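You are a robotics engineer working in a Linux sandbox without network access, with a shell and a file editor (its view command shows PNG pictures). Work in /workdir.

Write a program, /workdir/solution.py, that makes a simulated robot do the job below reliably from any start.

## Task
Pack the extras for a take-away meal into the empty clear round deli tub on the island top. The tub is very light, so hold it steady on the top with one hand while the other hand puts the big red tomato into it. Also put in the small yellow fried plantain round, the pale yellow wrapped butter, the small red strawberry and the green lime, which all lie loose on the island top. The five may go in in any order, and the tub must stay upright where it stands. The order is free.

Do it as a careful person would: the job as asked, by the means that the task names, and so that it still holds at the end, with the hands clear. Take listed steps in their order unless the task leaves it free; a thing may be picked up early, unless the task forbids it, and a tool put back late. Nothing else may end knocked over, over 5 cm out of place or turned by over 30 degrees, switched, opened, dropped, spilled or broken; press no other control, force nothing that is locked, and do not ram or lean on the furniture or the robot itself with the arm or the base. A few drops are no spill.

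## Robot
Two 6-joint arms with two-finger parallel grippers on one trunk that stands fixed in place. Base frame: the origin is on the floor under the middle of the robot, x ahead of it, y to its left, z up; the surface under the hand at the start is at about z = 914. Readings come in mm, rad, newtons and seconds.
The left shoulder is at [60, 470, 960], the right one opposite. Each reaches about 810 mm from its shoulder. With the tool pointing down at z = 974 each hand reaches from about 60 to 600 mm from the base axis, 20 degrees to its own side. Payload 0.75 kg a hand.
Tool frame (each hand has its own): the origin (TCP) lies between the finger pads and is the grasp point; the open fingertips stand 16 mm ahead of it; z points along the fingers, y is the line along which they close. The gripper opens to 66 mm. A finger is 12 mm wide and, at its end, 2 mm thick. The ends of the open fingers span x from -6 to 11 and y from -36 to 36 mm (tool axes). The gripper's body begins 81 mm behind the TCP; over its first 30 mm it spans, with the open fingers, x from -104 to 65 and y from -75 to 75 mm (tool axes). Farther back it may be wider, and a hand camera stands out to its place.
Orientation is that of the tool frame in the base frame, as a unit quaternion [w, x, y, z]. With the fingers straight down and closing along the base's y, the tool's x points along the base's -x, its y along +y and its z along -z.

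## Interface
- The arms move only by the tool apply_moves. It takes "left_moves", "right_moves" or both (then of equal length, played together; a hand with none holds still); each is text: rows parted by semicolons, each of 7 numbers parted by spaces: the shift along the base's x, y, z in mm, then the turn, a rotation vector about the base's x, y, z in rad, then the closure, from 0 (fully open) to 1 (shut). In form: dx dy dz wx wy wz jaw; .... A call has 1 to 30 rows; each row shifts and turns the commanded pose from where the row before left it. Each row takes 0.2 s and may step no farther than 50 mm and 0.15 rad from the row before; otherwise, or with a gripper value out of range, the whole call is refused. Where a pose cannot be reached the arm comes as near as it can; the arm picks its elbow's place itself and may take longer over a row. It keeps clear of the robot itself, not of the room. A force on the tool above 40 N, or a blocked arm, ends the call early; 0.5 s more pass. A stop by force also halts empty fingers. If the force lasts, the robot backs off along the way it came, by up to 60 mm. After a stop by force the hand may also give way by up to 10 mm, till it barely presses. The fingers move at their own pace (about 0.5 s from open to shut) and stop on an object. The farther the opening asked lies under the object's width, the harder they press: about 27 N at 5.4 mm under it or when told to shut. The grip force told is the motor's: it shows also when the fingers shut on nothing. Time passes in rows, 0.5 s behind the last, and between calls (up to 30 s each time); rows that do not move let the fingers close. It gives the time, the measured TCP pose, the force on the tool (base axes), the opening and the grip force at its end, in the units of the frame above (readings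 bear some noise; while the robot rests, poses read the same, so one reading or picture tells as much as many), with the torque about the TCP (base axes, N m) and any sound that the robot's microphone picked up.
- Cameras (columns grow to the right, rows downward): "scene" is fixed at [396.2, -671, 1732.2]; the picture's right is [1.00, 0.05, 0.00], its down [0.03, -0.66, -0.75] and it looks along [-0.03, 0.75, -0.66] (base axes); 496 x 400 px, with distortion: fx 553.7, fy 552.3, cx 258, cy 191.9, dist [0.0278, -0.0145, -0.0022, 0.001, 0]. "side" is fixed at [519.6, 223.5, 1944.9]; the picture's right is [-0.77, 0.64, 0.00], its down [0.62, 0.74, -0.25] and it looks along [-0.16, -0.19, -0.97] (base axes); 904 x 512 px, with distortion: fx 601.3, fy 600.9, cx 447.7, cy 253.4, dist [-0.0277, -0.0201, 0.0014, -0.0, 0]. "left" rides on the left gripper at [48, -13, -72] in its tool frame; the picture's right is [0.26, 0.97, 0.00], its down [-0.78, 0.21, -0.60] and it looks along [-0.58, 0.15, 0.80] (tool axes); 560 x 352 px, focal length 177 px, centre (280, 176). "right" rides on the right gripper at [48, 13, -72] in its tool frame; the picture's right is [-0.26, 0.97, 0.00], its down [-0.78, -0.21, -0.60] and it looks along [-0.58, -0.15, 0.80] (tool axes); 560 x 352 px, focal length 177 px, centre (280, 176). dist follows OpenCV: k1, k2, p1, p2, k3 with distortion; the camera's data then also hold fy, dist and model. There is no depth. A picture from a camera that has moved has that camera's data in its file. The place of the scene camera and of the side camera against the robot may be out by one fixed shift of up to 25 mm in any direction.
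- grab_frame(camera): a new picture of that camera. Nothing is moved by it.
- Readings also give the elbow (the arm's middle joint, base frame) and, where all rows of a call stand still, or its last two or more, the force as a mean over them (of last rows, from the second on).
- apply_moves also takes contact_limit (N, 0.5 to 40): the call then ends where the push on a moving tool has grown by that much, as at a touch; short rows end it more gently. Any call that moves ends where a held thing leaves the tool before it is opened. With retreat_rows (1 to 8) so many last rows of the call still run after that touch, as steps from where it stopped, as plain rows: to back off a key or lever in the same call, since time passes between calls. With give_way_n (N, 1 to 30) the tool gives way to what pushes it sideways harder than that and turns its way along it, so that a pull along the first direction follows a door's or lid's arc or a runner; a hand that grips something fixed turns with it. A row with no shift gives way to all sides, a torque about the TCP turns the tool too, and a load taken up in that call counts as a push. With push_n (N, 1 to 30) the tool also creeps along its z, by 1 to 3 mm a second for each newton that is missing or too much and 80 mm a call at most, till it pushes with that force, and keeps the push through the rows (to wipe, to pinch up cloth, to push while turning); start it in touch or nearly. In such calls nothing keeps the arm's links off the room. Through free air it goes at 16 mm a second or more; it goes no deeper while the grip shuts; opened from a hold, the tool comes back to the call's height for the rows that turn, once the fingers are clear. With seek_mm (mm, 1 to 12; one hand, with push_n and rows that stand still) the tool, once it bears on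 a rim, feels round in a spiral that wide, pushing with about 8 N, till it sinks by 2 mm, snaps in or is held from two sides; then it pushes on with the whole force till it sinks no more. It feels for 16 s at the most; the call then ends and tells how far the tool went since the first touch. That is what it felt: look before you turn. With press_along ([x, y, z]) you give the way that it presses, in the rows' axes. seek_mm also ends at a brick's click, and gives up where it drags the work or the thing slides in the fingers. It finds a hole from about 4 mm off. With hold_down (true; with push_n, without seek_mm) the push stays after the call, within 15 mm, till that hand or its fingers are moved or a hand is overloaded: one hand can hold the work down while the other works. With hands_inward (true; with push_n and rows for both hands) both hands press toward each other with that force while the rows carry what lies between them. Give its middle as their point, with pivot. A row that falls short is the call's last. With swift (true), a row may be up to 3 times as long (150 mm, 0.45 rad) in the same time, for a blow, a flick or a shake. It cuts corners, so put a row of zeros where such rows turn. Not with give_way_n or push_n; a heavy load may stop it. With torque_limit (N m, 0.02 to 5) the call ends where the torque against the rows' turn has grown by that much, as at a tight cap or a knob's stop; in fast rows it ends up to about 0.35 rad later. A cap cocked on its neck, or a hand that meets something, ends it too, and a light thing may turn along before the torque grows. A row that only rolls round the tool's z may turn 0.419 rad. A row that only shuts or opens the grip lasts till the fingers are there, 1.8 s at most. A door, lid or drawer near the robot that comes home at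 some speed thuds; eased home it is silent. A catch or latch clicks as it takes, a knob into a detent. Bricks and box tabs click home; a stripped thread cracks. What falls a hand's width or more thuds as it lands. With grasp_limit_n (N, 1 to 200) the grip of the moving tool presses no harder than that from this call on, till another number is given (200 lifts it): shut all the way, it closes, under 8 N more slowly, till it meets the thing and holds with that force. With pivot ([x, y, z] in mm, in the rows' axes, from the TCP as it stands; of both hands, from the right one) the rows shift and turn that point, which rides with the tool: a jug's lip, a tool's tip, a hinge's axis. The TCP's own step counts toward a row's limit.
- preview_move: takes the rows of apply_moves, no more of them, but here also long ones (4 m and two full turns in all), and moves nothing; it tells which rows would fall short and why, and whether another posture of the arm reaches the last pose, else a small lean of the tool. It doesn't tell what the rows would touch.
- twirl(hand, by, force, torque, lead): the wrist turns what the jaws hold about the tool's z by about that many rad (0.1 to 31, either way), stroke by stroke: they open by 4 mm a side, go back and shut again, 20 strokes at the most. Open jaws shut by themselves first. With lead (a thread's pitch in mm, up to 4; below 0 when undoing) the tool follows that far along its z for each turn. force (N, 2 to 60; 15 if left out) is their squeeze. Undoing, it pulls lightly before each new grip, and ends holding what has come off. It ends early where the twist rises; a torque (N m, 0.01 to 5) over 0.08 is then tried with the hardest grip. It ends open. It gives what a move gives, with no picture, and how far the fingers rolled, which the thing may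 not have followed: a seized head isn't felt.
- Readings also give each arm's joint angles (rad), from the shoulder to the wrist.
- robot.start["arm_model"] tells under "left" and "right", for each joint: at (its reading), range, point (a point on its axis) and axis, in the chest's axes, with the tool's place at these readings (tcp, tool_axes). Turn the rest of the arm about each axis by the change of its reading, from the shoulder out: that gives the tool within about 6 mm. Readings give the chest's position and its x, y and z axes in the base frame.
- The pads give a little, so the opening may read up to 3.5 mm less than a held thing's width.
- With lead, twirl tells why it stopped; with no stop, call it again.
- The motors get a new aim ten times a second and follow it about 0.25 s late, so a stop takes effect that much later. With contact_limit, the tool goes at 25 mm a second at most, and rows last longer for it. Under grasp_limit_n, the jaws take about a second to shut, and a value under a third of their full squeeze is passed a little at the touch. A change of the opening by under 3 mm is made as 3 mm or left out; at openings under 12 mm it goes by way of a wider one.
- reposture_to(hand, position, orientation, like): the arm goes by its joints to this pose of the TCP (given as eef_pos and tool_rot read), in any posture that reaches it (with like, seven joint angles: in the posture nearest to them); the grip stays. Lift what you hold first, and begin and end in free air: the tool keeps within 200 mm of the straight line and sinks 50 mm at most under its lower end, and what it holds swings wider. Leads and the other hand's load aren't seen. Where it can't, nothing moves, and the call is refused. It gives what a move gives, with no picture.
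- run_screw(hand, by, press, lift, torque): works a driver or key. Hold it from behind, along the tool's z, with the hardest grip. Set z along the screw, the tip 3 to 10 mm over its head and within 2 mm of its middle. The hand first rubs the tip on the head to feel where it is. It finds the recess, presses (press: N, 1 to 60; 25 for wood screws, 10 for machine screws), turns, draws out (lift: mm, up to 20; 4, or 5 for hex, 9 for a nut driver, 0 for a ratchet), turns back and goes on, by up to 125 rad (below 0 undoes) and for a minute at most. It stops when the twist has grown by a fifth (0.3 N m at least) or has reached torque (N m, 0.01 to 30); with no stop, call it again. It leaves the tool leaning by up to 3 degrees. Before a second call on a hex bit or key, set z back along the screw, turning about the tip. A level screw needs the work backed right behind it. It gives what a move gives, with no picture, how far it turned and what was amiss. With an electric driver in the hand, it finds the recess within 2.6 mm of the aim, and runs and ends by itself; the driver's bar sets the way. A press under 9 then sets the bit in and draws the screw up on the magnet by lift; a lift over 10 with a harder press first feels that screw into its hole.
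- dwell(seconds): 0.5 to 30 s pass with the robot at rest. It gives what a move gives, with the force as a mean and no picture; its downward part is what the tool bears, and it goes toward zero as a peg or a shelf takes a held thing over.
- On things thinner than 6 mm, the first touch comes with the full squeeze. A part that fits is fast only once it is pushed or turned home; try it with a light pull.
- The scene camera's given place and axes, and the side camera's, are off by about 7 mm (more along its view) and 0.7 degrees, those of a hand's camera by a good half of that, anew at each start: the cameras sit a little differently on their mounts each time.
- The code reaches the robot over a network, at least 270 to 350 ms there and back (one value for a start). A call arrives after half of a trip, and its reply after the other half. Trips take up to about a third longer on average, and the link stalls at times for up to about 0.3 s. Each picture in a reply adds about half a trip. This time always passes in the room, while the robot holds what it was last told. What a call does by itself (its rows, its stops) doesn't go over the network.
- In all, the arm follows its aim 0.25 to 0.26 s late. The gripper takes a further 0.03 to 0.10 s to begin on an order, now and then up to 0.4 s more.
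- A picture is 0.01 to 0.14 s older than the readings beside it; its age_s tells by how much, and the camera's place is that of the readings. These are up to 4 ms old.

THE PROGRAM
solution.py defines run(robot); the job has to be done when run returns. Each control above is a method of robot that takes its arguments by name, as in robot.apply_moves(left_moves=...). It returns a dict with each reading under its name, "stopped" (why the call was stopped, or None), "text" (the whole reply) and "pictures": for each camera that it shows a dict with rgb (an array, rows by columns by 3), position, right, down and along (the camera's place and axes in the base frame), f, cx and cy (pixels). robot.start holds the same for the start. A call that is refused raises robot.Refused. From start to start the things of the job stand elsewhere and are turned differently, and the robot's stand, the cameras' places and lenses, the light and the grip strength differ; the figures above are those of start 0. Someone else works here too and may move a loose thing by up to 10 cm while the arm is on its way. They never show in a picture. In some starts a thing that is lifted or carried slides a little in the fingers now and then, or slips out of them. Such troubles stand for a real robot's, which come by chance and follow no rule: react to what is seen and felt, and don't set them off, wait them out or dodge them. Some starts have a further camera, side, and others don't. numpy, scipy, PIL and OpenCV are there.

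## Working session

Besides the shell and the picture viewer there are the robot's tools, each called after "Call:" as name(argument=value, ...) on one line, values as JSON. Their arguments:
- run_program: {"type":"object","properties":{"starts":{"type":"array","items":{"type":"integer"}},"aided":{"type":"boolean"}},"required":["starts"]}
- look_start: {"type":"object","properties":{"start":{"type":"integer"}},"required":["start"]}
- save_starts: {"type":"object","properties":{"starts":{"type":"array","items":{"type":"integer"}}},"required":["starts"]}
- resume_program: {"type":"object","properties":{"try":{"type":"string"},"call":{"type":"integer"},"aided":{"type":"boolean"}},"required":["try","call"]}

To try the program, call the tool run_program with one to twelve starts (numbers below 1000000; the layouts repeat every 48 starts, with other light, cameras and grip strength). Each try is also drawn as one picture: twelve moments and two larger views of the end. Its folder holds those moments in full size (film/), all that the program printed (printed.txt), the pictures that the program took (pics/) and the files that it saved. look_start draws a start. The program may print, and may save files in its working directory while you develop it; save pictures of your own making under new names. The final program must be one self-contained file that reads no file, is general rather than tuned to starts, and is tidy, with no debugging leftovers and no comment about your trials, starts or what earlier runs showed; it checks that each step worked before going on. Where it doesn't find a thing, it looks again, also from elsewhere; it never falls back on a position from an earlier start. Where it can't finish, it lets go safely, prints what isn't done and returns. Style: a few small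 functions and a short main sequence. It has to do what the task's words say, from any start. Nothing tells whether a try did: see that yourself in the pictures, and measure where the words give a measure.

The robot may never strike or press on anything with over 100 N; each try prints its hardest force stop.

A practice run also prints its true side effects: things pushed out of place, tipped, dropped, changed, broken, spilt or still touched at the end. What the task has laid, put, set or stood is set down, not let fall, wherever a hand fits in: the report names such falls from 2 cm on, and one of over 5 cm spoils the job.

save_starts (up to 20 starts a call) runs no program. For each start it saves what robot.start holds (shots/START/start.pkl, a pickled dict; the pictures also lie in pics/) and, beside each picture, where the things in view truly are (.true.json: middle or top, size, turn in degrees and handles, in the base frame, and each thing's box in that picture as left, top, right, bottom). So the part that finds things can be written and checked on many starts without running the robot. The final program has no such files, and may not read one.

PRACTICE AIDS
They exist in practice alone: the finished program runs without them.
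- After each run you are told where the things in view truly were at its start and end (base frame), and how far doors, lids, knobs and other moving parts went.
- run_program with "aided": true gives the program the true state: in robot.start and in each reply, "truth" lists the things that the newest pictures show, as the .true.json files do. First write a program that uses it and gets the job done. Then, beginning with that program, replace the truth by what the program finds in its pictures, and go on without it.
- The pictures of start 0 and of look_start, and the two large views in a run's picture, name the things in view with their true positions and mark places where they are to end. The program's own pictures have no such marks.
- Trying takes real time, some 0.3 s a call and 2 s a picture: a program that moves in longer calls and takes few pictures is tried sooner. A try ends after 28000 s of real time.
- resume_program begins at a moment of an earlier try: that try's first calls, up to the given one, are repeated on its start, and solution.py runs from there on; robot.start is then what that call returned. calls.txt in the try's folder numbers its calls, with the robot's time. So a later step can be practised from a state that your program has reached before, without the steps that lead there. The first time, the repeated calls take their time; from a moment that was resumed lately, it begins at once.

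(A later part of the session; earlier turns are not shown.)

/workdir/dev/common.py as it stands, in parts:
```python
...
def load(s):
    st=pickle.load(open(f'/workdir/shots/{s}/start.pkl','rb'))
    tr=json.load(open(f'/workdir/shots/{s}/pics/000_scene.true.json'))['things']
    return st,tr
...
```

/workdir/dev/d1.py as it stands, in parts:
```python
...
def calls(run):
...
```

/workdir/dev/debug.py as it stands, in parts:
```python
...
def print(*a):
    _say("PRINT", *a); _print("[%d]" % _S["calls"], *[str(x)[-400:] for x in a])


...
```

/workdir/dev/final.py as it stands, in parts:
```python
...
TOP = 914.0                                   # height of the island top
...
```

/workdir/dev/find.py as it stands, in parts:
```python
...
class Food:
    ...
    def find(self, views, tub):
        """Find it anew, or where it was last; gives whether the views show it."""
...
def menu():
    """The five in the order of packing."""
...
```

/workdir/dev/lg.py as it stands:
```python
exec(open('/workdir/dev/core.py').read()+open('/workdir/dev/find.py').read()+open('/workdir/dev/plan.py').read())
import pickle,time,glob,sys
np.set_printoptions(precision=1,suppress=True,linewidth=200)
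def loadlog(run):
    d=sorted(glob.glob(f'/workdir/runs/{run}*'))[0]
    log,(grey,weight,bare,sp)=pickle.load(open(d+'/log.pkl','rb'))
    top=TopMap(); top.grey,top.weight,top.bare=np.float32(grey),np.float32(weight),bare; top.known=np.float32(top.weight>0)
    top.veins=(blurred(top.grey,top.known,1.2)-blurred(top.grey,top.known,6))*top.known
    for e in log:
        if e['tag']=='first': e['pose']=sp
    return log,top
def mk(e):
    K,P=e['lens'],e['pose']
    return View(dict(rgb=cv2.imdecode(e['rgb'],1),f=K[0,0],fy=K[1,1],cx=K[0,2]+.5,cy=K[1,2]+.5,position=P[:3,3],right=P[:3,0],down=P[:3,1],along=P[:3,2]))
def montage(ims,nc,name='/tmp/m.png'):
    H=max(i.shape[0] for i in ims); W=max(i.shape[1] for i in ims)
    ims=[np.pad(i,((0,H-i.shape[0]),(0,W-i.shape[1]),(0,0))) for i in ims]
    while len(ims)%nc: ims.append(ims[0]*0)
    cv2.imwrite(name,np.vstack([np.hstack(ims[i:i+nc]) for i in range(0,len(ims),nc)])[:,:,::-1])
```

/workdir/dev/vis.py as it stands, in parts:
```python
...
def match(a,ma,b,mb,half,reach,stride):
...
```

```bash
cd /workdir/dev; for s in 164 212; do d=$(ls -d ../runs/037*$s); awk '/== pack plantain/{f=1} f' $d/log.txt | grep -v "moved err" | cut -c1-330 | tail -32; done; python3 g5.py plantain '037*164' '037*212'
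```

```text
[186 336s]    look left jump [ 0.3  2.7 -0.2] [0.1 1.  0.1]
[187 336s]    tub moved 3.2 [6. 0.] tilt (0, -114.0, [586.0, 24.0, 953.0]) ['2.5/3.5', '1.6/5.4']
[191 343s]    lowered left [15.8 23.6 99.9] ang [ 39. -31.  34.] err [ 0.   0.7 -2.4] [ 0.1  0.6 -0. ] F 17 load [22.2 22.3 93.1] true [25. 26. 93.]
[192 344s]    jaw left 40.7 -> 40.8 0.1
[195 348s] -- check_packed left plantain
[197 352s]    look left jump [-0.4 -0.3  0.7] [-1.2  1.   0.2]
[198 352s]    tub moved 6.4 [ 1. -2.] tilt (0, -117.0, [586.0, 22.0, 953.0]) ['4.9/4.9', '0.5/5.3']
[198 352s] tub [587.  20.] err [ 1. -2.] tilt 0 | stra IN[ 23. -14.  19.]true[27.  5. 19.] | toma IN[-7.  6. 30.]true[-12.   6.  28.] | butt IN[ 17. -17.  60.]true[ 13. -20.  63.] | lime IN[-13.  22.  73.]true[-12.  24.  70.] | plan IN[39. 19. 92.]true[38. 20. 95.]
[198 352s] -- tuck_in left plantain
[200 359s]    look left jump [ 1.   0.4 -0.1] [ 1.2 -1.4  0.2]
[201 364s]    jaw left 12.0 -> 13.6 0.0
[203 367s]      PRESS tip 119 F [ 19.8 -13.6   9.9]
[204 368s]      PRESS tip 118 F [ 14.  -11.1   9.4]
[205 369s]    lowered left [29.2 26.4 94. ] ang [ 40. -32.  14.] err [-0.5 -0.9 33.8] [-0.7 -1.4 -0.2] F 10
[206 370s]    jaw left 13.3 -> 13.3 0.1
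[208 373s] -- check_packed left plantain
[210 377s]    look left jump [-1.2 -0.5 -0.2] [-1.2  1.3 -0.3]
[211 377s]    tub moved 1.0 [ 1. -2.] tilt (0, -118.0, [587.0, 22.0, 953.0]) ['4.9/4.9', '0.4/6.0']
[211 377s] tub [588.  20.] err [ 1. -2.] tilt 0 | stra IN[ 23. -14.  19.]true[27.  4. 19.] | toma IN[-7.  6. 30.]true[-12.   6.  28.] | butt IN[ 16. -18.  61.]true[ 11. -21.  63.] | lime IN[-12.  23.  72.]true[-12.  24.  69.] | plan IN[39. 17. 93.]true[38. 18. 95.]
[211 377s] == free_hands
[215 389s] == survey
[218 392s]    look left jump [-1.4 -2.7 -0.5] [ 1.7 -1.   0.5]
[220 395s]    look left jump [ 1.6  1.1 -1.2] [-0.2 -0.4 -0. ]
[222 398s]    look left jump [0.1 2.1 0.1] [-0.2 -0.1 -0.3]
[224 401s]    look left jump [-2.5 -0.6 -1.1] [ 0.2 -0.   0.3]
[227 406s]    look right jump [-0.2  1.1 -0.9] [ 1.9 -1.2  0.8]
[229 409s]    look right jump [ 1.7 -1.4  1.6] [ 0.   0.  -0.2]
[231 412s]    look right jump [-1.  -0.7  1.2] [-0.2  0.1 -0.5]
[233 416s]    look right jump [ 0.3 -3.2 -1.3] [0.4 0.4 0.6]
[234 418s]    tub moved 3.0 [1. 1.] tilt (0, -118.0, [587.0, 22.0, 953.0]) ['5.2/5.8', '4.2/5.8', '4.7/5.2', '3.2/5.0', '0.0/6.7', '2.6/5.3', '1.9/4.1', '2.7/7.4', '0.0/5.8']
[234 418s] tub [588.  23.] err [1. 1.] tilt 0 | stra IN[ 23. -14.  19.]true[27.  4. 19.] | toma IN[-7.  6. 30.]true[-12.   6.  28.] | butt IN[ 16. -18.  61.]true[ 11. -21.  63.] | lime IN[-12.  23.  72.]true[-12.  24.  69.] | plan IN[39. 17. 93.]true[38. 18. 95.]
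[234 418s] end; cpu 61 real 752
[232 431s]    tub moved 3.6 [-1. -3.] tilt (0, -117.0, [588.0, 29.0, 953.0]) ['3.8/3.9', '0.5/6.3']
[237 440s]    lowered left [ 25.8  16.3 104.1] ang [ 34. -49. 142.] err [-0.  -0.2 -1.3] [ 0.3  0.3 -0.1] F 20 load [28.8 11.1 98. ] true [31. 12. 95.]
[238 441s]    jaw left 40.9 -> 40.9 0.5
[241 445s] -- check_packed left plantain
[243 447s]    look left jump [-1.6 -1.8 -0.4] [0.3 0.  0.4]
[244 447s]    tub moved 5.1 [ 2. -3.] tilt (0, -121.0, [584.0, 24.0, 953.0]) ['6.6/6.6', '0.8/6.6']
[244 447s] tub [586.  21.] err [ 2. -3.] tilt 0 | stra IN[26. -3. 11.]true[ 15. -23.  17.] | toma IN[-3.  6. 35.]true[-5. 11. 28.] | butt IN[ -7. -11.  83.]true[ -6. -26.  72.] | lime IN[-1. 28. 81.]true[ 5. 26. 72.] | plan IN[30. 12. 89.]true[33. 11. 89.]
[244 447s] -- tuck_in left plantain
[247 457s]    look left jump [2.1 1.6 0.2] [ 0.5 -2.3  0. ]
[248 462s]    jaw left 12.0 -> 13.0 0.0
[250 464s]      PRESS tip 112 F [ 23.2 -12.2   6.9]
[251 466s]      PRESS tip 109 F [22.3 -9.8  8.3]
[252 467s]      PRESS tip 108 F [19.3 -7.2  8.8]
[253 468s]    lowered left [24.8 24.2 92.3] ang [ 24. -54. -26.] err [-0.   0.9 23.2] [-0.2 -1.3  0.9] F 13
[254 469s]    jaw left 12.6 -> 12.8 0.2
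[257 473s] -- check_packed left plantain
[260 480s]    look left jump [-1.8 -1.4  0.3] [-0.5  2.4 -0.4]
[261 480s]    tub moved 3.2 [ 2. -1.] tilt (0, -126.0, [585.0, 19.0, 953.0]) ['4.6/5.2', '2.9/7.2']
[261 480s] tub [587.  18.] err [ 2. -1.] tilt 0 | stra IN[26. -3. 11.]true[ 14. -24.  17.] | toma IN[-3.  6. 35.]true[-4. 11. 28.] | butt IN[-10.  -7.  91.]true[ -9. -24.  74.] | lime IN[ 2. 25. 81.]true[ 7. 26. 72.] | plan IN[32.  8. 87.]true[35.  8. 89.]
[261 480s] == free_hands
[265 492s] == survey
[268 496s]    look left jump [-1.  -3.1 -1.5] [ 1.5 -1.1  0.5]
[270 499s]    look left jump [ 1.4  1.5 -0.9] [-0.1 -0.3 -0. ]
[272 502s]    look left jump [ 0.1  1.9 -1. ] [-0.3 -0.3 -0.3]
[274 506s]    look left jump [-2.8 -0.6  0.3] [-0.   0.4  0.4]
[277 511s]    look right jump [-1.1  0.3  0.3] [0.4 0.2 0. ]
[279 514s]    look right jump [ 1.8 -1.1  1.5] [-0.   0.1 -0.2]
[281 517s]    look right jump [-0.8 -0.2  0.8] [-0.2  0.2 -0.6]
[283 521s]    look right jump [ 0.1 -3.3 -1.4] [0.5 0.4 0.6]
[284 524s]    tub moved 2.0 [ 4. -1.] tilt (0, -126.0, [585.0, 19.0, 953.0]) ['5.2/6.0', '3.3/7.3', '3.7/5.1', '-0.4/5.2', '0.0/6.1', '4.4/6.4', '4.2/5.0', '2.4/7.8', '0.0/6.6']
[284 524s] tub [589.  18.] err [ 4. -1.] tilt 0 | stra IN[26. -3. 11.]true[ 14. -24.  17.] | toma IN[-3.  6. 35.]true[-4. 11. 28.] | butt IN[-10.  -7.  91.]true[ -9. -24.  74.] | lime IN[ 2. 25. 81.]true[ 7. 26. 72.] | plan IN[32.  8. 87.]true[35.  8. 89.]
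[284 524s] end; cpu 66 real 973
037*164 tub [591.  27.] {'str': (27, -32, 19), 'tom': (8, 141, 30), 'but': (21, -53, 60), 'lim': (24, 145, 73)}
  true {'tom': (153, 28.0), 'but': (-51, 64.0), 'lim': (123, 71.0)}
   left plantain 691  -180:105/107/122 -150:98/100/104 -120:96/98/98 -90:100/102/111 -60:103/105/119 -30:100/102/112 0:95/97/96 30:88/96/89 60:87/96/90 90:99/101/106 120:106/108/127 150:108/110/133
   right None 727  -180:111/113/144 -150:98/100/103 -120:100/102/108 -90:109/111/135 -60:107/109/134 -30:102/104/118 0:97/99/103 30:91/96/115 60:88/98/115 90:102/104/120 120:110/112/144 150:115/117/159
037*212 tub [590.  28.] {'str': (26, -6, 11), 'tom': (6, 114, 34), 'but': (20, -102, 74), 'lim': (26, 101, 82)}
  true {'tom': (118, 28.0), 'but': (-99, 72.0), 'lim': (85, 73.0)}
   left plantain 690  -180:106/108/129 -150:111/113/143 -120:116/118/156 -90:117/119/163 -60:114/116/154 -30:109/111/140 0:104/106/124 30:104/106/125 60:115/117/156 90:118/120/164 120:118/120/165 150:112/114/146
   right None 727  -180:106/108/131 -150:120/122/169 -120:124/126/181 -90:123/125/180 -60:116/118/161 -30:109/111/140 0:104/106/125 30:104/107/152 60:116/118/196 90:123/125/193 120:126/128/190 150:118/120/164
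```

```bash
cd /workdir/dev; cat e8.py; python3 e8.py plantain 033 034 036 037 | cut -c1-200; python3 e7.py 028 029 033 034 036 037 | tail -26
```

```text
# per food: state at release and after
import pickle,sys,glob,re,numpy as np
np.set_printoptions(precision=0,suppress=True,linewidth=220)
food=sys.argv[1]; rows=[]
for run in sorted(sum([glob.glob('/workdir/runs/'+a+'*') for a in sys.argv[2:]],[]),key=lambda r:(r.split('_')[0],int(r.split('start')[1]))):
    start,C=pickle.load(open(run+'/calls.pkl','rb'))
    L=open(run+'/log.txt').read().split('\n')
    num=lambda l:int(re.match(r'\[ *(\d+)',l).group(1))
    cur=None; last=None
    for k,l in enumerate(L):
        if '== pack' in l: cur=l.split()[-1]
        if '-- put_in' in l and cur==food: last=k
    low=[l for l in L[last:] if 'lowered' in l][0]; n0=num(low)
    n1=num([l for l in L[last:] if 'check_packed' in l][0])+3
    def st(n,f=food):
        T=C[n-1][3]; p=np.array(T[f]['centre'])-[*T['deli tub']['centre'][:2],914]
        return np.hypot(*p[:2]),np.degrees(np.arctan2(p[1],p[0])),p[2],T[f]['tilt']
    a,b,c=st(n0),st(n1),st(len(C)); ang=np.array(re.findall(r'\[([^\]]*)\]',low)[2].split(),float)
    mx=max(st(len(C),f)[2] for f in ('butter','lime','plantain'))
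    rows.append((mx,'%-7s lean%3.0f rel r%2.0f z%3.0f t%3d | rest r%2.0f db%4.0f z%2.0f t%3d opp%4.0f | end r%2.0f z%2.0f | max %d'%(run.split('/')[-1].replace('start',''),np.hypot(*ang[:2]),a[0],a[2],a[3],b[0],(b[1]-a[1]+180)%360-180,b[2],b[3],abs((b[1]-st(n1,'tomato')[1])%360-180),c[0],c[2],mx)))
for r in sorted(rows): print(r[1])
plantain [-0.3, -0.3, -0.2, -0.2, -0.2, -0.1, -0.1, -0.1, -0.1, -0.1, -0.1, -0.1, -0.1, -0.1, 0.0, 0.0, 0.0, 0.0, 0.0, 0.0, 0.0, 0.0, 0.0, 0.0, 0.0, 0.0, 0.0, 0.0, 0.0, 0.0, 0.0, 0.0, 0.0, 0.1, 0.1, 0.1, 0.1, 0.2, 0.2, 0.2, 0.2, 0.3, 0.3, 0.4, 0.4]
029_196 | s r30 b -24 z17 | t r15 b 152 z28 | b r408 b 116 z213 t 94 | l r26 b -32 z52 | p r27 b-129 z57 t 33
037_164 | s r27 b   8 z19 | t r13 b 153 z28 | b r24 b -62 z63 t 85 | l r27 b 117 z69 | p r42 b  25 z95 t 69
034_212 | s r26 b -69 z15 | t r12 b 114 z28 | b r22 b-100 z72 t 96 | l r26 b 115 z73 | p r35 b  16 z90 t 61
034_192 | s r27 b -24 z17 | t r17 b-173 z28 | b r13 b  39 z68 t 70 | l r33 b 173 z90 | p r34 b -83 z88 t 56
034_189 | s r29 b-102 z17 | t r14 b 141 z28 | b r19 b -96 z73 t 64 | l r26 b  97 z70 | p r38 b  33 z90 t 32
037_212 | s r28 b -60 z17 | t r12 b 110 z28 | b r26 b-111 z74 t 87 | l r27 b  75 z72 | p r36 b  13 z89 t133
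034_219 | s r27 b -24 z17 | t r13 b 153 z28 | b r24 b -73 z73 t 94 | l r28 b 113 z71 | p r39 b  46 z89 t 30
029_180 | s r29 b -65 z17 | t r11 b  90 z28 | b r15 b  79 z73 t106 | l r37 b-109 z88 | p r35 b -35 z83 t 48
037_214 | s r29 b-136 z17 | t r16 b  76 z29 | b r21 b-109 z64 t116 | l r34 b  37 z84 | p r34 b 135 z87 t 59
037_180 | s r30 b -76 z17 | t r13 b 108 z29 | b r21 b -61 z71 t108 | l r32 b 156 z85 | p r34 b  60 z87 t 54
028_146 | s r29 b  -2 z17 | t r18 b 164 z28 | b r24 b -48 z67 t 86 | l r28 b 125 z73 | p r31 b-151 z87 t 34
028_141 | s r29 b -96 z19 | t r17 b 126 z29 | b r22 b   8 z77 t 92 | l r28 b-172 z66 | p r38 b-110 z87 t 41
029_200 | s r27 b -54 z20 | t r13 b 138 z28 | b r21 b -59 z61 t101 | l r30 b 172 z86 | p r33 b  85 z85 t 49
028_164 | s r27 b   2 z16 | t r11 b-139 z33 | b r21 b  49 z84 t 61 | l r29 b -88 z73 | p r27 b 172 z68 t 26
028_148 | s r27 b -96 z17 | t r17 b 118 z28 | b r22 b -72 z65 t 88 | l r30 b 163 z73 | p r33 b  76 z84 t 18
028_152 | s r30 b -60 z18 | t r14 b 146 z28 | b r17 b -50 z67 t 64 | l r31 b 158 z71 | p r32 b  79 z83 t 74
037_146 | s r33 b  -3 z19 | t r11 b 170 z28 | b r25 b -43 z66 t 81 | l r24 b-178 z73 | p r29 b  90 z82 t 76
034_214 | s r25 b -29 z17 | t r13 b 180 z28 | b r24 b  35 z55 t135 | l r28 b-105 z68 | p r33 b 134 z82 t 26
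037_192 | s r27 b  39 z17 | t r15 b-106 z28 | b r19 b  72 z81 t 64 | l r28 b-163 z70 | p r30 b -57 z63 t 19
037_141 | s r29 b -34 z17 | t r13 b 153 z28 | b r20 b  18 z74 t 52 | l r28 b 170 z75 | p r34 b-107 z81 t 53
029_189 | s r25 b -56 z19 | t r15 b  79 z28 | b r26 b-111 z75 t101 | l r27 b 112 z70 | p r34 b  37 z81 t 53
028_144 | s r28 b-109 z18 | t r16 b  43 z28 | b r19 b-177 z68 t 81 | l r25 b -23 z70 | p r32 b  70 z81 t 46
60 mean [16. 27. 60. 58. 58.] sd [ 2.  2. 28. 24. 29.]
max [ 24.  24.  24.  24.  24.  24.  24.  24.  31.  31.  31.  31.  31.  31.  31.  31.  66.  68.  69.  70.  72.  72.  72.  73.  73.  74.  74.  75.  75.  76.  76.  77.  77.  77.  78.  78.  78.  79.  81.  81.  81.  81.  82.
  82.  83.  84.  84.  86.  87.  87.  87.  87.  88.  89.  89.  90.  90.  90.  95. 213.]Traceback (most recent call last):
  File "/workdir/dev/e8.py", line 14, in <module>
    n1=num([l for l in L[last:] if 'check_packed' in l][0])+3
           ~~~~~~~~~~~~~~~~~~~~~~~~~~~~~~~~~~~~~~~~~~~~^^^
IndexError: list index out of range
```

```bash
cd /workdir/dev; python3 e8.py plantain 028 029 034 037 | cut -c1-200
```

```text
Traceback (most recent call last):
  File "/workdir/dev/e8.py", line 13, in <module>
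    low=[l for l in L[last:] if 'lowered' in l][0]; n0=num(low)
        ~~~~~~~~~~~~~~~~~~~~~~~~~~~~~~~~~~~~~~~^^^
IndexError: list index out of range
```

```bash
cd /workdir/dev; sed -i "s/    low=\[l for l in L\[last:\] if 'lowered' in l\]\[0\]; n0=num(low)/    if last is None or not [l for l in L[last:] if 'lowered' in l] or not [l for l in L[last:] if 'check_packed' in l]: continue\n&/" e8.py; python3 e8.py plantain 028 029 034 037 | cut -c1-200
```

```text
028_143 lean 52 rel r28 z101 t 56 | rest r30 db  12 z66 t 16 opp 126 | end r30 z66 | max 66
028_140 lean 25 rel r31 z 89 t 24 | rest r29 db  -4 z65 t 13 opp 159 | end r29 z65 | max 68
029_207 lean 30 rel r32 z 81 t 19 | rest r29 db   7 z64 t 21 opp 173 | end r29 z64 | max 69
037_200 lean 30 rel r33 z 86 t 55 | rest r29 db  10 z70 t101 opp 171 | end r29 z70 | max 70
029_192 lean 46 rel r35 z 93 t 48 | rest r35 db  -2 z89 t 52 opp 130 | end r29 z66 | max 72
034_260 lean 57 rel r33 z115 t 95 | rest r198 db  42 z18 t 94 opp 151 | end r198 z18 | max 72
037_148 lean 32 rel r30 z 91 t 47 | rest r29 db  12 z76 t  4 opp 123 | end r31 z63 | max 72
034_180 lean 36 rel r34 z100 t 36 | rest r30 db  -9 z66 t 21 opp 163 | end r30 z66 | max 73
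034_200 lean 49 rel r29 z 88 t 70 | rest r31 db   3 z75 t 72 opp  87 | end r30 z64 | max 73
028_142 lean 43 rel r33 z 90 t 56 | rest r27 db  12 z60 t 29 opp  88 | end r27 z60 | max 74
034_196 lean 61 rel r36 z 92 t 60 | rest r30 db   4 z72 t109 opp 141 | end r29 z70 | max 74
028_147 lean 25 rel r30 z 75 t 25 | rest r30 db   0 z75 t 24 opp 126 | end r30 z75 | max 75
029_185 lean 13 rel r33 z 78 t 18 | rest r31 db  -6 z68 t 14 opp 140 | end r31 z68 | max 75
029_194 lean 51 rel r31 z 96 t129 | rest r29 db   4 z82 t122 opp 141 | end r28 z73 | max 76
029_209 lean 55 rel r30 z 91 t 55 | rest r29 db   4 z64 t 14 opp 140 | end r29 z64 | max 76
028_159 lean 21 rel r33 z 87 t 39 | rest r31 db  -3 z77 t 13 opp 143 | end r31 z77 | max 77
034_170 lean 60 rel r31 z 94 t 59 | rest r30 db  -9 z74 t 77 opp 150 | end r30 z68 | max 77
037_189 lean 52 rel r28 z 97 t 72 | rest r28 db  -3 z80 t 71 opp 167 | end r27 z74 | max 77
028_161 lean 37 rel r37 z 90 t 38 | rest r31 db   3 z78 t 58 opp 131 | end r31 z78 | max 78
029_175 lean 34 rel r30 z 97 t 43 | rest r30 db  14 z70 t 18 opp 158 | end r30 z70 | max 78
037_260 lean 45 rel r30 z 98 t 23 | rest r28 db -11 z63 t 27 opp 157 | end r28 z63 | max 78
037_152 lean 45 rel r28 z 94 t 44 | rest r31 db -13 z83 t 54 opp 156 | end r28 z79 | max 79
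028_144 lean 40 rel r34 z 85 t 47 | rest r32 db  12 z81 t 46 opp 153 | end r32 z81 | max 81
029_189 lean 30 rel r34 z 90 t 48 | rest r34 db   5 z84 t 41 opp 137 | end r34 z81 | max 81
037_141 lean 37 rel r32 z 92 t 57 | rest r34 db   7 z82 t 48 opp  82 | end r34 z81 | max 81
037_192 lean 26 rel r27 z 93 t 25 | rest r30 db  16 z63 t 19 opp 131 | end r30 z63 | max 81
034_214 lean 46 rel r32 z 84 t 39 | rest r32 db   0 z84 t 39 opp 136 | end r33 z82 | max 82
037_146 lean 49 rel r32 z 92 t 77 | rest r32 db  -2 z87 t 68 opp  91 | end r29 z82 | max 82
028_152 lean 44 rel r28 z 93 t 65 | rest r32 db  -1 z83 t 74 opp 113 | end r32 z83 | max 83
028_148 lean 35 rel r33 z 91 t 20 | rest r33 db  -9 z84 t 18 opp 138 | end r33 z84 | max 84
028_164 lean 54 rel r31 z 86 t  5 | rest r27 db   3 z68 t 26 opp 130 | end r27 z68 | max 84
029_200 lean 28 rel r33 z 91 t 35 | rest r34 db  -5 z87 t 41 opp 127 | end r33 z85 | max 86
028_141 lean 33 rel r35 z 88 t 49 | rest r38 db   2 z87 t 41 opp  55 | end r38 z87 | max 87
028_146 lean 29 rel r32 z 89 t 30 | rest r31 db   1 z87 t 34 opp 135 | end r31 z87 | max 87
037_180 lean 39 rel r34 z 97 t 40 | rest r34 db -19 z87 t 53 opp 124 | end r34 z87 | max 87
037_214 lean 33 rel r35 z 94 t 42 | rest r35 db   2 z89 t 63 opp 126 | end r34 z87 | max 87
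029_180 lean 44 rel r33 z105 t 44 | rest r38 db   0 z90 t 22 opp  61 | end r35 z83 | max 88
034_219 lean 36 rel r38 z 98 t 45 | rest r41 db  -3 z90 t 28 opp  69 | end r39 z89 | max 89
037_212 lean 60 rel r33 z 95 t109 | rest r35 db  -3 z89 t115 opp  84 | end r36 z89 | max 89
034_189 lean 31 rel r39 z 91 t 50 | rest r39 db   2 z93 t 48 opp  77 | end r38 z90 | max 90
034_192 lean 58 rel r30 z102 t 57 | rest r35 db  27 z90 t 61 opp  83 | end r34 z88 | max 90
034_212 lean 53 rel r35 z 95 t 56 | rest r38 db -16 z92 t 60 opp  83 | end r35 z90 | max 90
037_164 lean 50 rel r36 z 93 t 55 | rest r43 db -18 z95 t 63 opp  54 | end r42 z95 | max 95
029_196 lean 35 rel r28 z 78 t 34 | rest r27 db   9 z57 t 33 opp 101 | end r27 z57 | max 213
```

```bash
cd /workdir/dev; cat > e14.py <<'E'
# lime against butter: release and rest
import pickle,sys,glob,re,numpy as np
rows=[]
for run in sorted(sum([glob.glob('/workdir/runs/'+a+'*') for a in sys.argv[1:]],[])):
    start,C=pickle.load(open(run+'/calls.pkl','rb'))
    L=open(run+'/log.txt').read().split('\n')
    num=lambda l:int(re.match(r'\[ *(\d+)',l).group(1))
    def ev(food):
        cur=last=None
        for k,l in enumerate(L):
            if '== pack' in l: cur=l.split()[-1]
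            if '-- put_in' in l and cur==food: last=k
        low=[l for l in L[last:] if 'lowered' in l][0]
        return num(low),num([l for l in L[last:] if 'check_packed' in l][0])+3,low.split()[3] if 0 else ('L' if 'lowered left' in low else 'R')
    try: b0,b1,bs=ev('butter'); l0,l1,ls=ev('lime'); p0,p1,ps=ev('plantain')
    except Exception: continue
    def st(n,f):
        T=C[min(n,len(C))-1][3]; p=np.array(T[f]['centre'])-[*T['deli tub']['centre'][:2],914]
        return np.hypot(*p[:2]),np.degrees(np.arctan2(p[1],p[0])),p[2],T[f]['tilt']
    w=lambda a:(a+180)%360-180
    B=st(b1,'butter'); T=st(b1,'tomato'); a=st(l0,'lime'); b=st(l1,'lime'); B2=st(l1,'butter'); E=[st(len(C),f) for f in('butter','lime','plantain')]
    s=np.sign(w(a[1]-B[1])); tub=C[-1][3]['deli tub']['centre']
    rows.append((max(e[2] for e in E),'%-7s tub %3d %4d | B r%2.0f z%2.0f t%3d b%4.0f tom%4.0f | L%s rel r%2.0f z%3.0f d%4.0f rest r%2.0f z%2.0f d%4.0f | P%s d%4.0f | end B r%2.0f z%2.0f L r%2.0f z%2.0f d%4.0f P r%2.0f z%2.0f d%4.0f'%(run.split('/')[-1].replace('start',''),tub[0],tub[1],B[0],B[2],B[3],B[1],s*(T[1]-B[1])%360,ls,a[0],a[2],s*(a[1]-B[1])%360,b[0],b[2],s*(b[1]-B2[1])%360,ps,s*(st(p0,'plantain')[1]-B2[1])%360,E[0][0],E[0][2],E[1][0],E[1][2],s*(E[1][1]-E[0][1])%360,E[2][0],E[2][2],s*(E[2][1]-E[0][1])%360)))
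for r in sorted(rows): print(r[1])
E
python3 e14.py 028 029 034 037
```

```text
028_143 tub 445   36 | B r23 z59 t156 b-149 tom 177 | LR rel r29 z 87 d 143 rest r27 z67 d 214 | PR d 111 | end B r24 z58 L r27 z66 d 217 P r30 z66 d 123
028_140 tub 489  100 | B r23 z65 t125 b -67 tom 191 | LR rel r32 z 92 d 128 rest r29 z68 d 108 | PL d 202 | end B r23 z66 L r29 z68 d 109 P r29 z65 d 207
029_207 tub 462  126 | B r25 z64 t121 b  27 tom 228 | LR rel r30 z 84 d 156 rest r29 z69 d 152 | PL d 248 | end B r25 z61 L r29 z69 d 147 P r29 z64 d 235
037_200 tub 505   42 | B r27 z83 t 93 b-165 tom 232 | LR rel r36 z 96 d 113 rest r26 z64 d 127 | PL d 217 | end B r24 z67 L r25 z64 d 127 P r29 z70 d 225
029_192 tub 530  175 | B r23 z73 t109 b -83 tom 184 | LL rel r26 z 73 d 127 rest r27 z74 d 129 | PL d 231 | end B r25 z72 L r32 z70 d 103 P r29 z66 d 211
034_260 tub 578   28 | B r19 z74 t 80 b-145 tom 201 | LR rel r28 z100 d 145 rest r28 z67 d 220 | PL d 133 | end B r18 z72 L r28 z67 d 224 P r198 z18 d 175
037_148 tub 467   52 | B r23 z66 t 92 b -70 tom 208 | LR rel r31 z 87 d 158 rest r31 z78 d 184 | PL d 249 | end B r23 z68 L r30 z72 d 174 P r31 z63 d 267
034_180 tub 541   93 | B r26 z72 t 78 b-152 tom 239 | LL rel r30 z 85 d 139 rest r26 z75 d 158 | PL d 266 | end B r27 z72 L r26 z73 d 151 P r30 z66 d 257
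034_200 tub 521   32 | B r23 z65 t 84 b -52 tom 140 | LR rel r29 z 90 d 114 rest r26 z73 d 149 | PL d 237 | end B r25 z65 L r25 z73 d 133 P r30 z64 d 227
028_142 tub 483   70 | B r25 z72 t119 b -74 tom 172 | LL rel r30 z 78 d 152 rest r29 z74 d 152 | PR d 252 | end B r25 z71 L r29 z74 d 152 P r27 z60 d 264
034_196 tub 467   43 | B r24 z64 t 85 b -99 tom 216 | LR rel r28 z 80 d 164 rest r30 z74 d 169 | PR d 254 | end B r24 z65 L r30 z74 d 165 P r29 z70 d 257
028_147 tub 508  126 | B r20 z73 t 47 b   6 tom 189 | LR rel r30 z 86 d 133 rest r30 z73 d 146 | PL d 244 | end B r20 z72 L r30 z73 d 144 P r30 z75 d 242
029_185 tub 482  143 | B r24 z60 t140 b  -9 tom 195 | LL rel r30 z 75 d 141 rest r30 z75 d 143 | PL d 228 | end B r24 z60 L r31 z75 d 146 P r31 z68 d 239
029_194 tub 445   65 | B r24 z61 t106 b  -7 tom 238 | LR rel r30 z 90 d 147 rest r30 z90 d 147 | PL d 269 | end B r23 z55 L r27 z76 d 170 P r28 z73 d 261
029_209 tub 464  191 | B r25 z69 t105 b-171 tom 219 | LL rel r31 z 88 d 135 rest r32 z91 d 135 | PL d 256 | end B r25 z69 L r29 z76 d 157 P r29 z64 d 259
028_159 tub 473  121 | B r25 z56 t120 b -16 tom 216 | LR rel r28 z 85 d 162 rest r29 z72 d 163 | PL d 244 | end B r24 z56 L r29 z72 d 163 P r31 z77 d 247
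034_170 tub 496  -12 | B r24 z67 t 86 b -35 tom 227 | LR rel r30 z 87 d 165 rest r30 z87 d 172 | PR d 270 | end B r26 z68 L r28 z77 d 152 P r30 z68 d 262
037_189 tub 520  111 | B r18 z74 t 60 b   3 tom 217 | LR rel r22 z 87 d 167 rest r26 z76 d 165 | PL d 238 | end B r21 z77 L r26 z69 d 158 P r27 z74 d 244
028_161 tub 467  189 | B r23 z71 t 94 b-157 tom 222 | LL rel r26 z 78 d 163 rest r26 z72 d 168 | PL d 264 | end B r23 z69 L r26 z70 d 170 P r31 z78 d 265
029_175 tub 518  101 | B r21 z79 t 55 b  -3 tom 196 | LR rel r26 z 84 d 145 rest r25 z77 d 144 | PL d 242 | end B r21 z78 L r28 z74 d 139 P r30 z70 d 239
037_260 tub 584   24 | B r24 z78 t112 b -75 tom 195 | LR rel r32 z 93 d 125 rest r28 z67 d 115 | PL d 209 | end B r25 z78 L r28 z67 d 112 P r28 z63 d 215
037_152 tub 510   33 | B r25 z61 t149 b-154 tom 237 | LR rel r28 z 92 d 140 rest r24 z69 d 162 | PL d 226 | end B r25 z62 L r26 z63 d 139 P r28 z79 d 214
028_144 tub 525  167 | B r19 z69 t 79 b-168 tom 223 | LL rel r27 z 81 d 153 rest r25 z70 d 156 | PL d 235 | end B r19 z68 L r25 z70 d 153 P r32 z81 d 247
029_189 tub 512  103 | B r26 z77 t 99 b-108 tom 174 | LL rel r31 z 95 d 168 rest r26 z71 d 140 | PL d 226 | end B r26 z75 L r27 z70 d 138 P r34 z81 d 213
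037_141 tub 502  112 | B r19 z74 t 53 b   6 tom 213 | LR rel r27 z 88 d 147 rest r26 z88 d 155 | PL d 128 | end B r20 z74 L r28 z75 d 208 P r34 z81 d 125
037_192 tub 533  168 | B r19 z80 t 55 b  74 tom 154 | LL rel r26 z 81 d 173 rest r25 z77 d 170 | PL d 216 | end B r19 z81 L r28 z70 d 125 P r30 z63 d 231
034_214 tub 433  159 | B r25 z56 t136 b  37 tom 217 | LR rel r28 z 88 d 154 rest r27 z70 d 153 | PL d 261 | end B r24 z55 L r28 z68 d 140 P r33 z82 d 261
037_146 tub 446   65 | B r23 z65 t 86 b -43 tom 141 | LR rel r28 z 83 d 139 rest r25 z73 d 147 | PR d 230 | end B r25 z66 L r24 z73 d 134 P r29 z82 d 227
028_152 tub 520   36 | B r16 z66 t 63 b -50 tom 163 | LR rel r33 z 95 d 172 rest r31 z71 d 155 | PL d 233 | end B r17 z67 L r31 z71 d 153 P r32 z83 d 231
028_148 tub 462   42 | B r23 z67 t 88 b -72 tom 171 | LR rel r33 z 91 d 115 rest r29 z74 d 128 | PL d 201 | end B r22 z65 L r30 z73 d 126 P r33 z84 d 212
028_164 tub 587   41 | B r21 z83 t 62 b  47 tom 185 | LR rel r27 z 88 d 133 rest r29 z73 d 137 | PL d 242 | end B r21 z84 L r29 z73 d 137 P r27 z68 d 237
029_200 tub 535   36 | B r22 z62 t101 b -68 tom 173 | LR rel r30 z 85 d 119 rest r31 z86 d 125 | PL d 215 | end B r21 z61 L r30 z86 d 129 P r33 z85 d 217
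028_141 tub 515  108 | B r20 z80 t 89 b   6 tom 254 | LR rel r30 z 88 d 138 rest r28 z65 d 183 | PL d 117 | end B r22 z77 L r28 z66 d 180 P r38 z87 d 118
028_146 tub 444   67 | B r23 z67 t 89 b -49 tom 209 | LR rel r28 z 84 d 153 rest r29 z74 d 170 | PL d 255 | end B r24 z67 L r28 z73 d 173 P r31 z87 d 257
037_180 tub 559   78 | B r21 z70 t105 b -65 tom 177 | LR rel r34 z 94 d 140 rest r31 z87 d 146 | PL d 219 | end B r21 z71 L r32 z85 d 143 P r34 z87 d 239
037_214 tub 433  140 | B r22 z65 t115 b-114 tom 192 | LL rel r34 z 90 d 152 rest r34 z88 d 150 | PL d 247 | end B r21 z64 L r34 z84 d 146 P r34 z87 d 244
029_180 tub 554   90 | B r15 z73 t 97 b  94 tom   7 | LR rel r34 z 91 d 175 rest r36 z90 d 176 | PL d 249 | end B r15 z73 L r37 z88 d 172 P r35 z83 d 247
034_219 tub 587  262 | B r23 z73 t 92 b -65 tom 144 | LL rel r30 z 83 d 177 rest r27 z71 d 183 | PL d 246 | end B r24 z73 L r28 z71 d 174 P r39 z89 d 241
037_212 tub 585   19 | B r25 z71 t 88 b -97 tom 213 | LL rel r31 z 87 d 176 rest r28 z81 d 174 | PL d 118 | end B r26 z74 L r27 z72 d 185 P r36 z89 d 123
034_189 tub 508  102 | B r18 z72 t 71 b -77 tom 148 | LL rel r28 z 86 d 180 rest r26 z71 d 183 | PL d 251 | end B r19 z73 L r26 z70 d 167 P r38 z90 d 231
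034_192 tub 535  178 | B r12 z69 t 71 b  35 tom 145 | LL rel r32 z 90 d 163 rest r34 z93 d 159 | PL d 218 | end B r13 z68 L r33 z90 d 134 P r34 z88 d 238
034_212 tub 585   20 | B r24 z72 t 92 b -92 tom 155 | LL rel r36 z103 d 168 rest r26 z74 d 145 | PL d 232 | end B r22 z72 L r26 z73 d 145 P r35 z90 d 243
037_164 tub 587   22 | B r25 z65 t 86 b -63 tom 149 | LR rel r28 z 89 d 131 rest r25 z71 d 185 | PL d 262 | end B r24 z63 L r27 z69 d 181 P r42 z95 d 272
029_196 tub 459   51 | B r40 z176 t 70 b  96 tom 296 | LR rel r27 z 81 d 154 rest r27 z52 d 150 | PR d 253 | end B r408 z213 L r26 z52 d 148 P r27 z57 d 245
```

```bash
cd /workdir/dev; cat > e15.py <<'E'
# estimates against truth when the lime is planned; and the tomato refitted from the look after the butter
exec(open('lg.py').read())
import re
w=lambda a:(a+180)%360-180
bear=lambda p:np.degrees(np.arctan2(p[1],p[0]))
E=[]
for d in sorted(sum([glob.glob('/workdir/runs/'+a+'*') for a in sys.argv[1:]],[])):
    log,_=pickle.load(open(d+'/log.pkl','rb')); L=open(d+'/log.txt').read().split('\n')
    num=lambda l:int(re.match(r'\[ *(\d+)',l).group(1))
    n=[num(l) for l in L if 'check_packed' in l and l.endswith('butter')]
    if not n: continue
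    k=[i for i,e in enumerate(log) if e['call']>n[-1] and e['tag']!='scene'][0]
    e=log[k+2]; tub=e['tub']; T=log[k+1]['truth']; tt=np.array(T['deli tub']['centre'][:2])
    if not e['foods']['butter'][1]: continue
    M={f.name:f for f in menu()}; views=[mk(log[k]),mk(log[k+1])]
    t=M['tomato']; t.frame,t.packed=e['foods']['tomato'][0].copy(),True
    t0=t.frame[:3,3]-[*tub,TOP]; ok=t.find(views,tub); t1=t.frame[:3,3]-[*tub,TOP]
    b=e['foods']['butter'][0][:3,3]-[*tub,TOP]
    Tt=np.array(T['tomato']['centre'])-[*tt,TOP]; Tb=np.array(T['butter']['centre'])-[*tt,TOP]
    print(d.split('/')[-1],'tub err',tub-tt,'| butter err',b-Tb,'| tomato err',t0-Tt,'refit',ok,t1-Tt,'| off true %4.0f est %4.0f refit %4.0f'%(w(bear(Tt)-bear(Tb)-180),w(bear(t0)-bear(b)-180),w(bear(t1)-bear(b)-180)))
    E.append(np.r_[tub-tt,b-Tb,t0-Tt,t1-Tt,w(bear(Tt)-bear(Tb)-180),w(bear(t0)-bear(b)-180),w(bear(t1)-bear(b)-180)])
E=np.array(E); print('mean',E.mean(0)); print('sd',E.std(0)); print(np.corrcoef(E[:,-3:].T).round(2).tolist())
E
python3 e15.py 028 029 034 037 | cut -c1-190
```

```text
028_start140 tub err [-6. -1.] | butter err [3.  3.5 3.7] | tomato err [ 1.9 -4.7  6.7] refit True [ 1.8 -1.2  7.4] | off true  -11 est  -28 refit  -29
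028_start141 tub err [-2.  2.] | butter err [-1.  -3.2 -2.6] | tomato err [ -1.  -10.8  18.5] refit False [ -1.  -10.8  18.5] | off true  -74 est  -27 refit  -27
028_start142 tub err [1. 1.] | butter err [-0.6  4.4 -3.6] | tomato err [-2.3 -8.2  5.8] refit True [-2.7 -3.   4.6] | off true   -8 est   24 refit    7
028_start143 tub err [-2.  8.] | butter err [ 2.4 -0.1 17.8] | tomato err [-12.5   0.3   3.9] refit True [-4.1 -6.  11.6] | off true   -3 est   51 refit  -28
028_start144 tub err [-4.  0.] | butter err [ 0.7  1.8 -2.3] | tomato err [-2.4 -1.9  5.4] refit False [-2.4 -1.9  5.4] | off true   43 est   53 refit   53
028_start146 tub err [0. 0.] | butter err [-0.1  1.4 -6.1] | tomato err [ 8.2 -4.3  1.9] refit True [ 1.  -1.1 -0.6] | off true   29 est   35 refit   29
028_start147 tub err [ 0. -1.] | butter err [  2.8  -3.6 -12.6] | tomato err [ 3.3 -4.2  9.1] refit True [ 3.5  0.2 28.2] | off true   -9 est   18 refit   -2
028_start148 tub err [5. 1.] | butter err [ 3.1  1.5 -1.4] | tomato err [ 6.1 -1.4  5. ] refit True [ 1.  -0.4  1.5] | off true    9 est  -22 refit   -3
028_start152 tub err [ 0. -2.] | butter err [-1.3  2.7  0.2] | tomato err [ 3.4 -0.2  8.5] refit True [ 1.1 -1.6  9.4] | off true   17 est    5 refit   16
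028_start159 tub err [ 0. -4.] | butter err [-5.2 -2.4  3.3] | tomato err [10.5 -1.   2.6] refit True [ 1.2 -2.3  5.1] | off true  -36 est  -66 refit  -24
028_start161 tub err [ 1. -3.] | butter err [ 2.8 -2.  -5.5] | tomato err [-1.9 -3.8  5.9] refit True [-1.5 -2.6  7.9] | off true   42 est   35 refit   35
028_start164 tub err [ 0. -3.] | butter err [ 4.6  1.  -0.3] | tomato err [-0.4  0.7  1.8] refit True [1.7 2.8 0.8] | off true   -5 est   -3 refit   -5
029_start175 tub err [-2. -3.] | butter err [ 0.3 -2.6 -3.6] | tomato err [ 2.1 -1.6  0.5] refit True [-1.9  0.6  0.3] | off true  -19 est   -9 refit  -11
029_start180 tub err [ 3. -5.] | butter err [-3.3  1.5  3. ] | tomato err [-2.2 -2.3  4.7] refit False [-2.2 -2.3  4.7] | off true -173 est -167 refit -167
029_start185 tub err [-1.  3.] | butter err [-2.7 -1.6  7.6] | tomato err [1.2 1.2 0.6] refit True [-0.6  0.9 -0.8] | off true  -15 est  -17 refit  -12
029_start189 tub err [-3.  1.] | butter err [-1.2  8.7 -8.6] | tomato err [-0.6  2.1  2.9] refit True [-1.3  2.2 -1.1] | off true    6 est   21 refit   24
029_start194 tub err [-1. -1.] | butter err [-1.5 -2.8  2.1] | tomato err [0.9 2.6 4.8] refit True [-0.1  1.4  6.8] | off true  -58 est  -59 refit  -53
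029_start196 tub err [ 6. -3.] | butter err [-6.4  2.3  3.9] | tomato err [ 0.4 -0.6  7.2] refit True [1.4 0.6 8.1] | off true -133 est -139 refit -147
029_start200 tub err [-1. -1.] | butter err [ 2.4  4.5 -8.7] | tomato err [ 5.4 -1.3  7. ] refit True [ 0.8 -7.8 25.3] | off true    7 est  -30 refit   25
029_start207 tub err [-2. -4.] | butter err [ 1.4 -4.4  6.6] | tomato err [ 3.4 -0.2  3.5] refit True [ 1.1 -0.6  2.8] | off true  -48 est  -42 refit  -36
029_start209 tub err [ 2. -5.] | butter err [ 2.2  2.6 -5.3] | tomato err [ 1.2 -0.6  2.2] refit True [-0.6 -0.3  1.4] | off true   39 est   39 refit   46
034_start170 tub err [-6.  3.] | butter err [-1.6  4.  -8.3] | tomato err [ 6.  -3.2  0.9] refit True [-0.6 -1.4 -3.4] | off true   47 est   66 refit   45
034_start180 tub err [ 4. -5.] | butter err [ 4.  -2.6  2.2] | tomato err [-2.8 -4.5  5.6] refit True [-3.9 -2.7  8.9] | off true   59 est   62 refit   66
034_start189 tub err [-3.  2.] | butter err [ 1.7  1.5 -2.8] | tomato err [6.3 1.  1. ] refit True [1.  0.7 1.9] | off true   32 est   -0 refit   21
034_start196 tub err [ 7. -1.] | butter err [1.  2.6 1.2] | tomato err [ 2.1 -1.3  4.8] refit True [-1.6  1.5 -1.6] | off true   36 est   28 refit   37
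034_start200 tub err [-1. -1.] | butter err [ 1.1  2.3 -1.4] | tomato err [ 2.2 -2.5  8.8] refit True [ 2.3 -3.4 10.7] | off true   40 est   44 refit   48
034_start212 tub err [1. 0.] | butter err [-4.9  6.5  4.9] | tomato err [ 9.1 -4.7  8.3] refit True [-2.2 -2.9  3.7] | off true   25 est  -11 refit   57
034_start214 tub err [-1.  0.] | butter err [-6.1 -5.1 11.7] | tomato err [1.6 2.1 6.3] refit True [-2.1 -0.2  1.2] | off true  -37 est  -46 refit  -35
034_start219 tub err [-1.  2.] | butter err [-4.9  8.6 11.8] | tomato err [ 3.3 -2.  14.4] refit True [ 1.2 -1.1 14.4] | off true   36 est   40 refit   41
034_start260 tub err [ 2. -3.] | butter err [-1.3 -0.1 -8. ] | tomato err [-3.4 -3.9  7.1] refit True [-4.6 -1.9  5.8] | off true   21 est   26 refit   36
037_start141 tub err [-2.  2.] | butter err [-0.5 -1.8 -0.8] | tomato err [ 1.2 -1.   5.4] refit True [-0.4  1.2  6.1] | off true  -33 est  -25 refit  -31
037_start146 tub err [1. 1.] | butter err [-1.2  1.6 -0.7] | tomato err [3.  1.8 1.9] refit True [-0.8  0.2  0.8] | off true   39 est   25 refit   37
037_start148 tub err [5. 0.] | butter err [ 0.8  1.2 -0. ] | tomato err [ 2.9 -5.7  3.5] refit True [-0.8 -3.4  1. ] | off true   28 est   42 refit   39
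037_start152 tub err [-1. -3.] | butter err [3.1 0.9 8.4] | tomato err [-7.5 -4.2  4.6] refit True [25.4 14.  42.7] | off true   57 est   90 refit   20
037_start164 tub err [3. 1.] | butter err [ 3.2  3.8 -3. ] | tomato err [ 4.1 -1.4  2.3] refit True [-1.7 -1.6  3. ] | off true   31 est   13 refit   29
037_start180 tub err [ 3. -4.] | butter err [-2.1  6.3 -7. ] | tomato err [ 0.7 -0.6  5.9] refit False [ 0.7 -0.6  5.9] | off true    3 est   -1 refit   -1
037_start189 tub err [-2.  2.] | butter err [-1.7 -5.7  0.6] | tomato err [2.6 1.1 3.4] refit True [1.  0.9 4.2] | off true  -37 est  -28 refit  -23
037_start192 tub err [-3.  2.] | butter err [ 1.1 -0.4  3.2] | tomato err [ 2.1 -0.2  3.7] refit True [-0.5 -2.8 -2. ] | off true  -26 est  -15 refit  -17
037_start200 tub err [ 1. -3.] | butter err [ 0.2 -0.1 -8.9] | tomato err [-1.5 -0.8  4.7] refit False [-1.5 -0.8  4.7] | off true   52 est   57 refit   57
037_start212 tub err [1. 0.] | butter err [-4.6  6.7  1.6] | tomato err [ 3.2 -5.9  6.5] refit True [-2.2 -1.8  4.9] | off true   33 est   47 refit   61
037_start214 tub err [-2. -1.] | butter err [ 4.5  7.8 -6.7] | tomato err [-2.8 -4.6  4.5] refit False [-2.8 -4.6  4.5] | off true   12 est   18 refit   18
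037_start260 tub err [ 2. -1.] | butter err [ 0.5  1.5 -1.5] | tomato err [-0.2  1.6  1.4] refit True [-2.3 -0.2  1.5] | off true  -15 est  -16 refit   -6
mean [ 0.  -0.6 -0.1  1.3 -0.4  1.4 -1.9  5.1  0.  -1.1  6.3  0.1  2.1  4.5]
sd [ 2.9  2.6  2.9  3.6  6.2  4.1  2.8  3.4  4.4  3.5  8.6 47.4 49.9 47.7]
[[1.0, 0.92, 0.96], [0.92, 1.0, 0.88], [0.96, 0.88, 1.0]]
```

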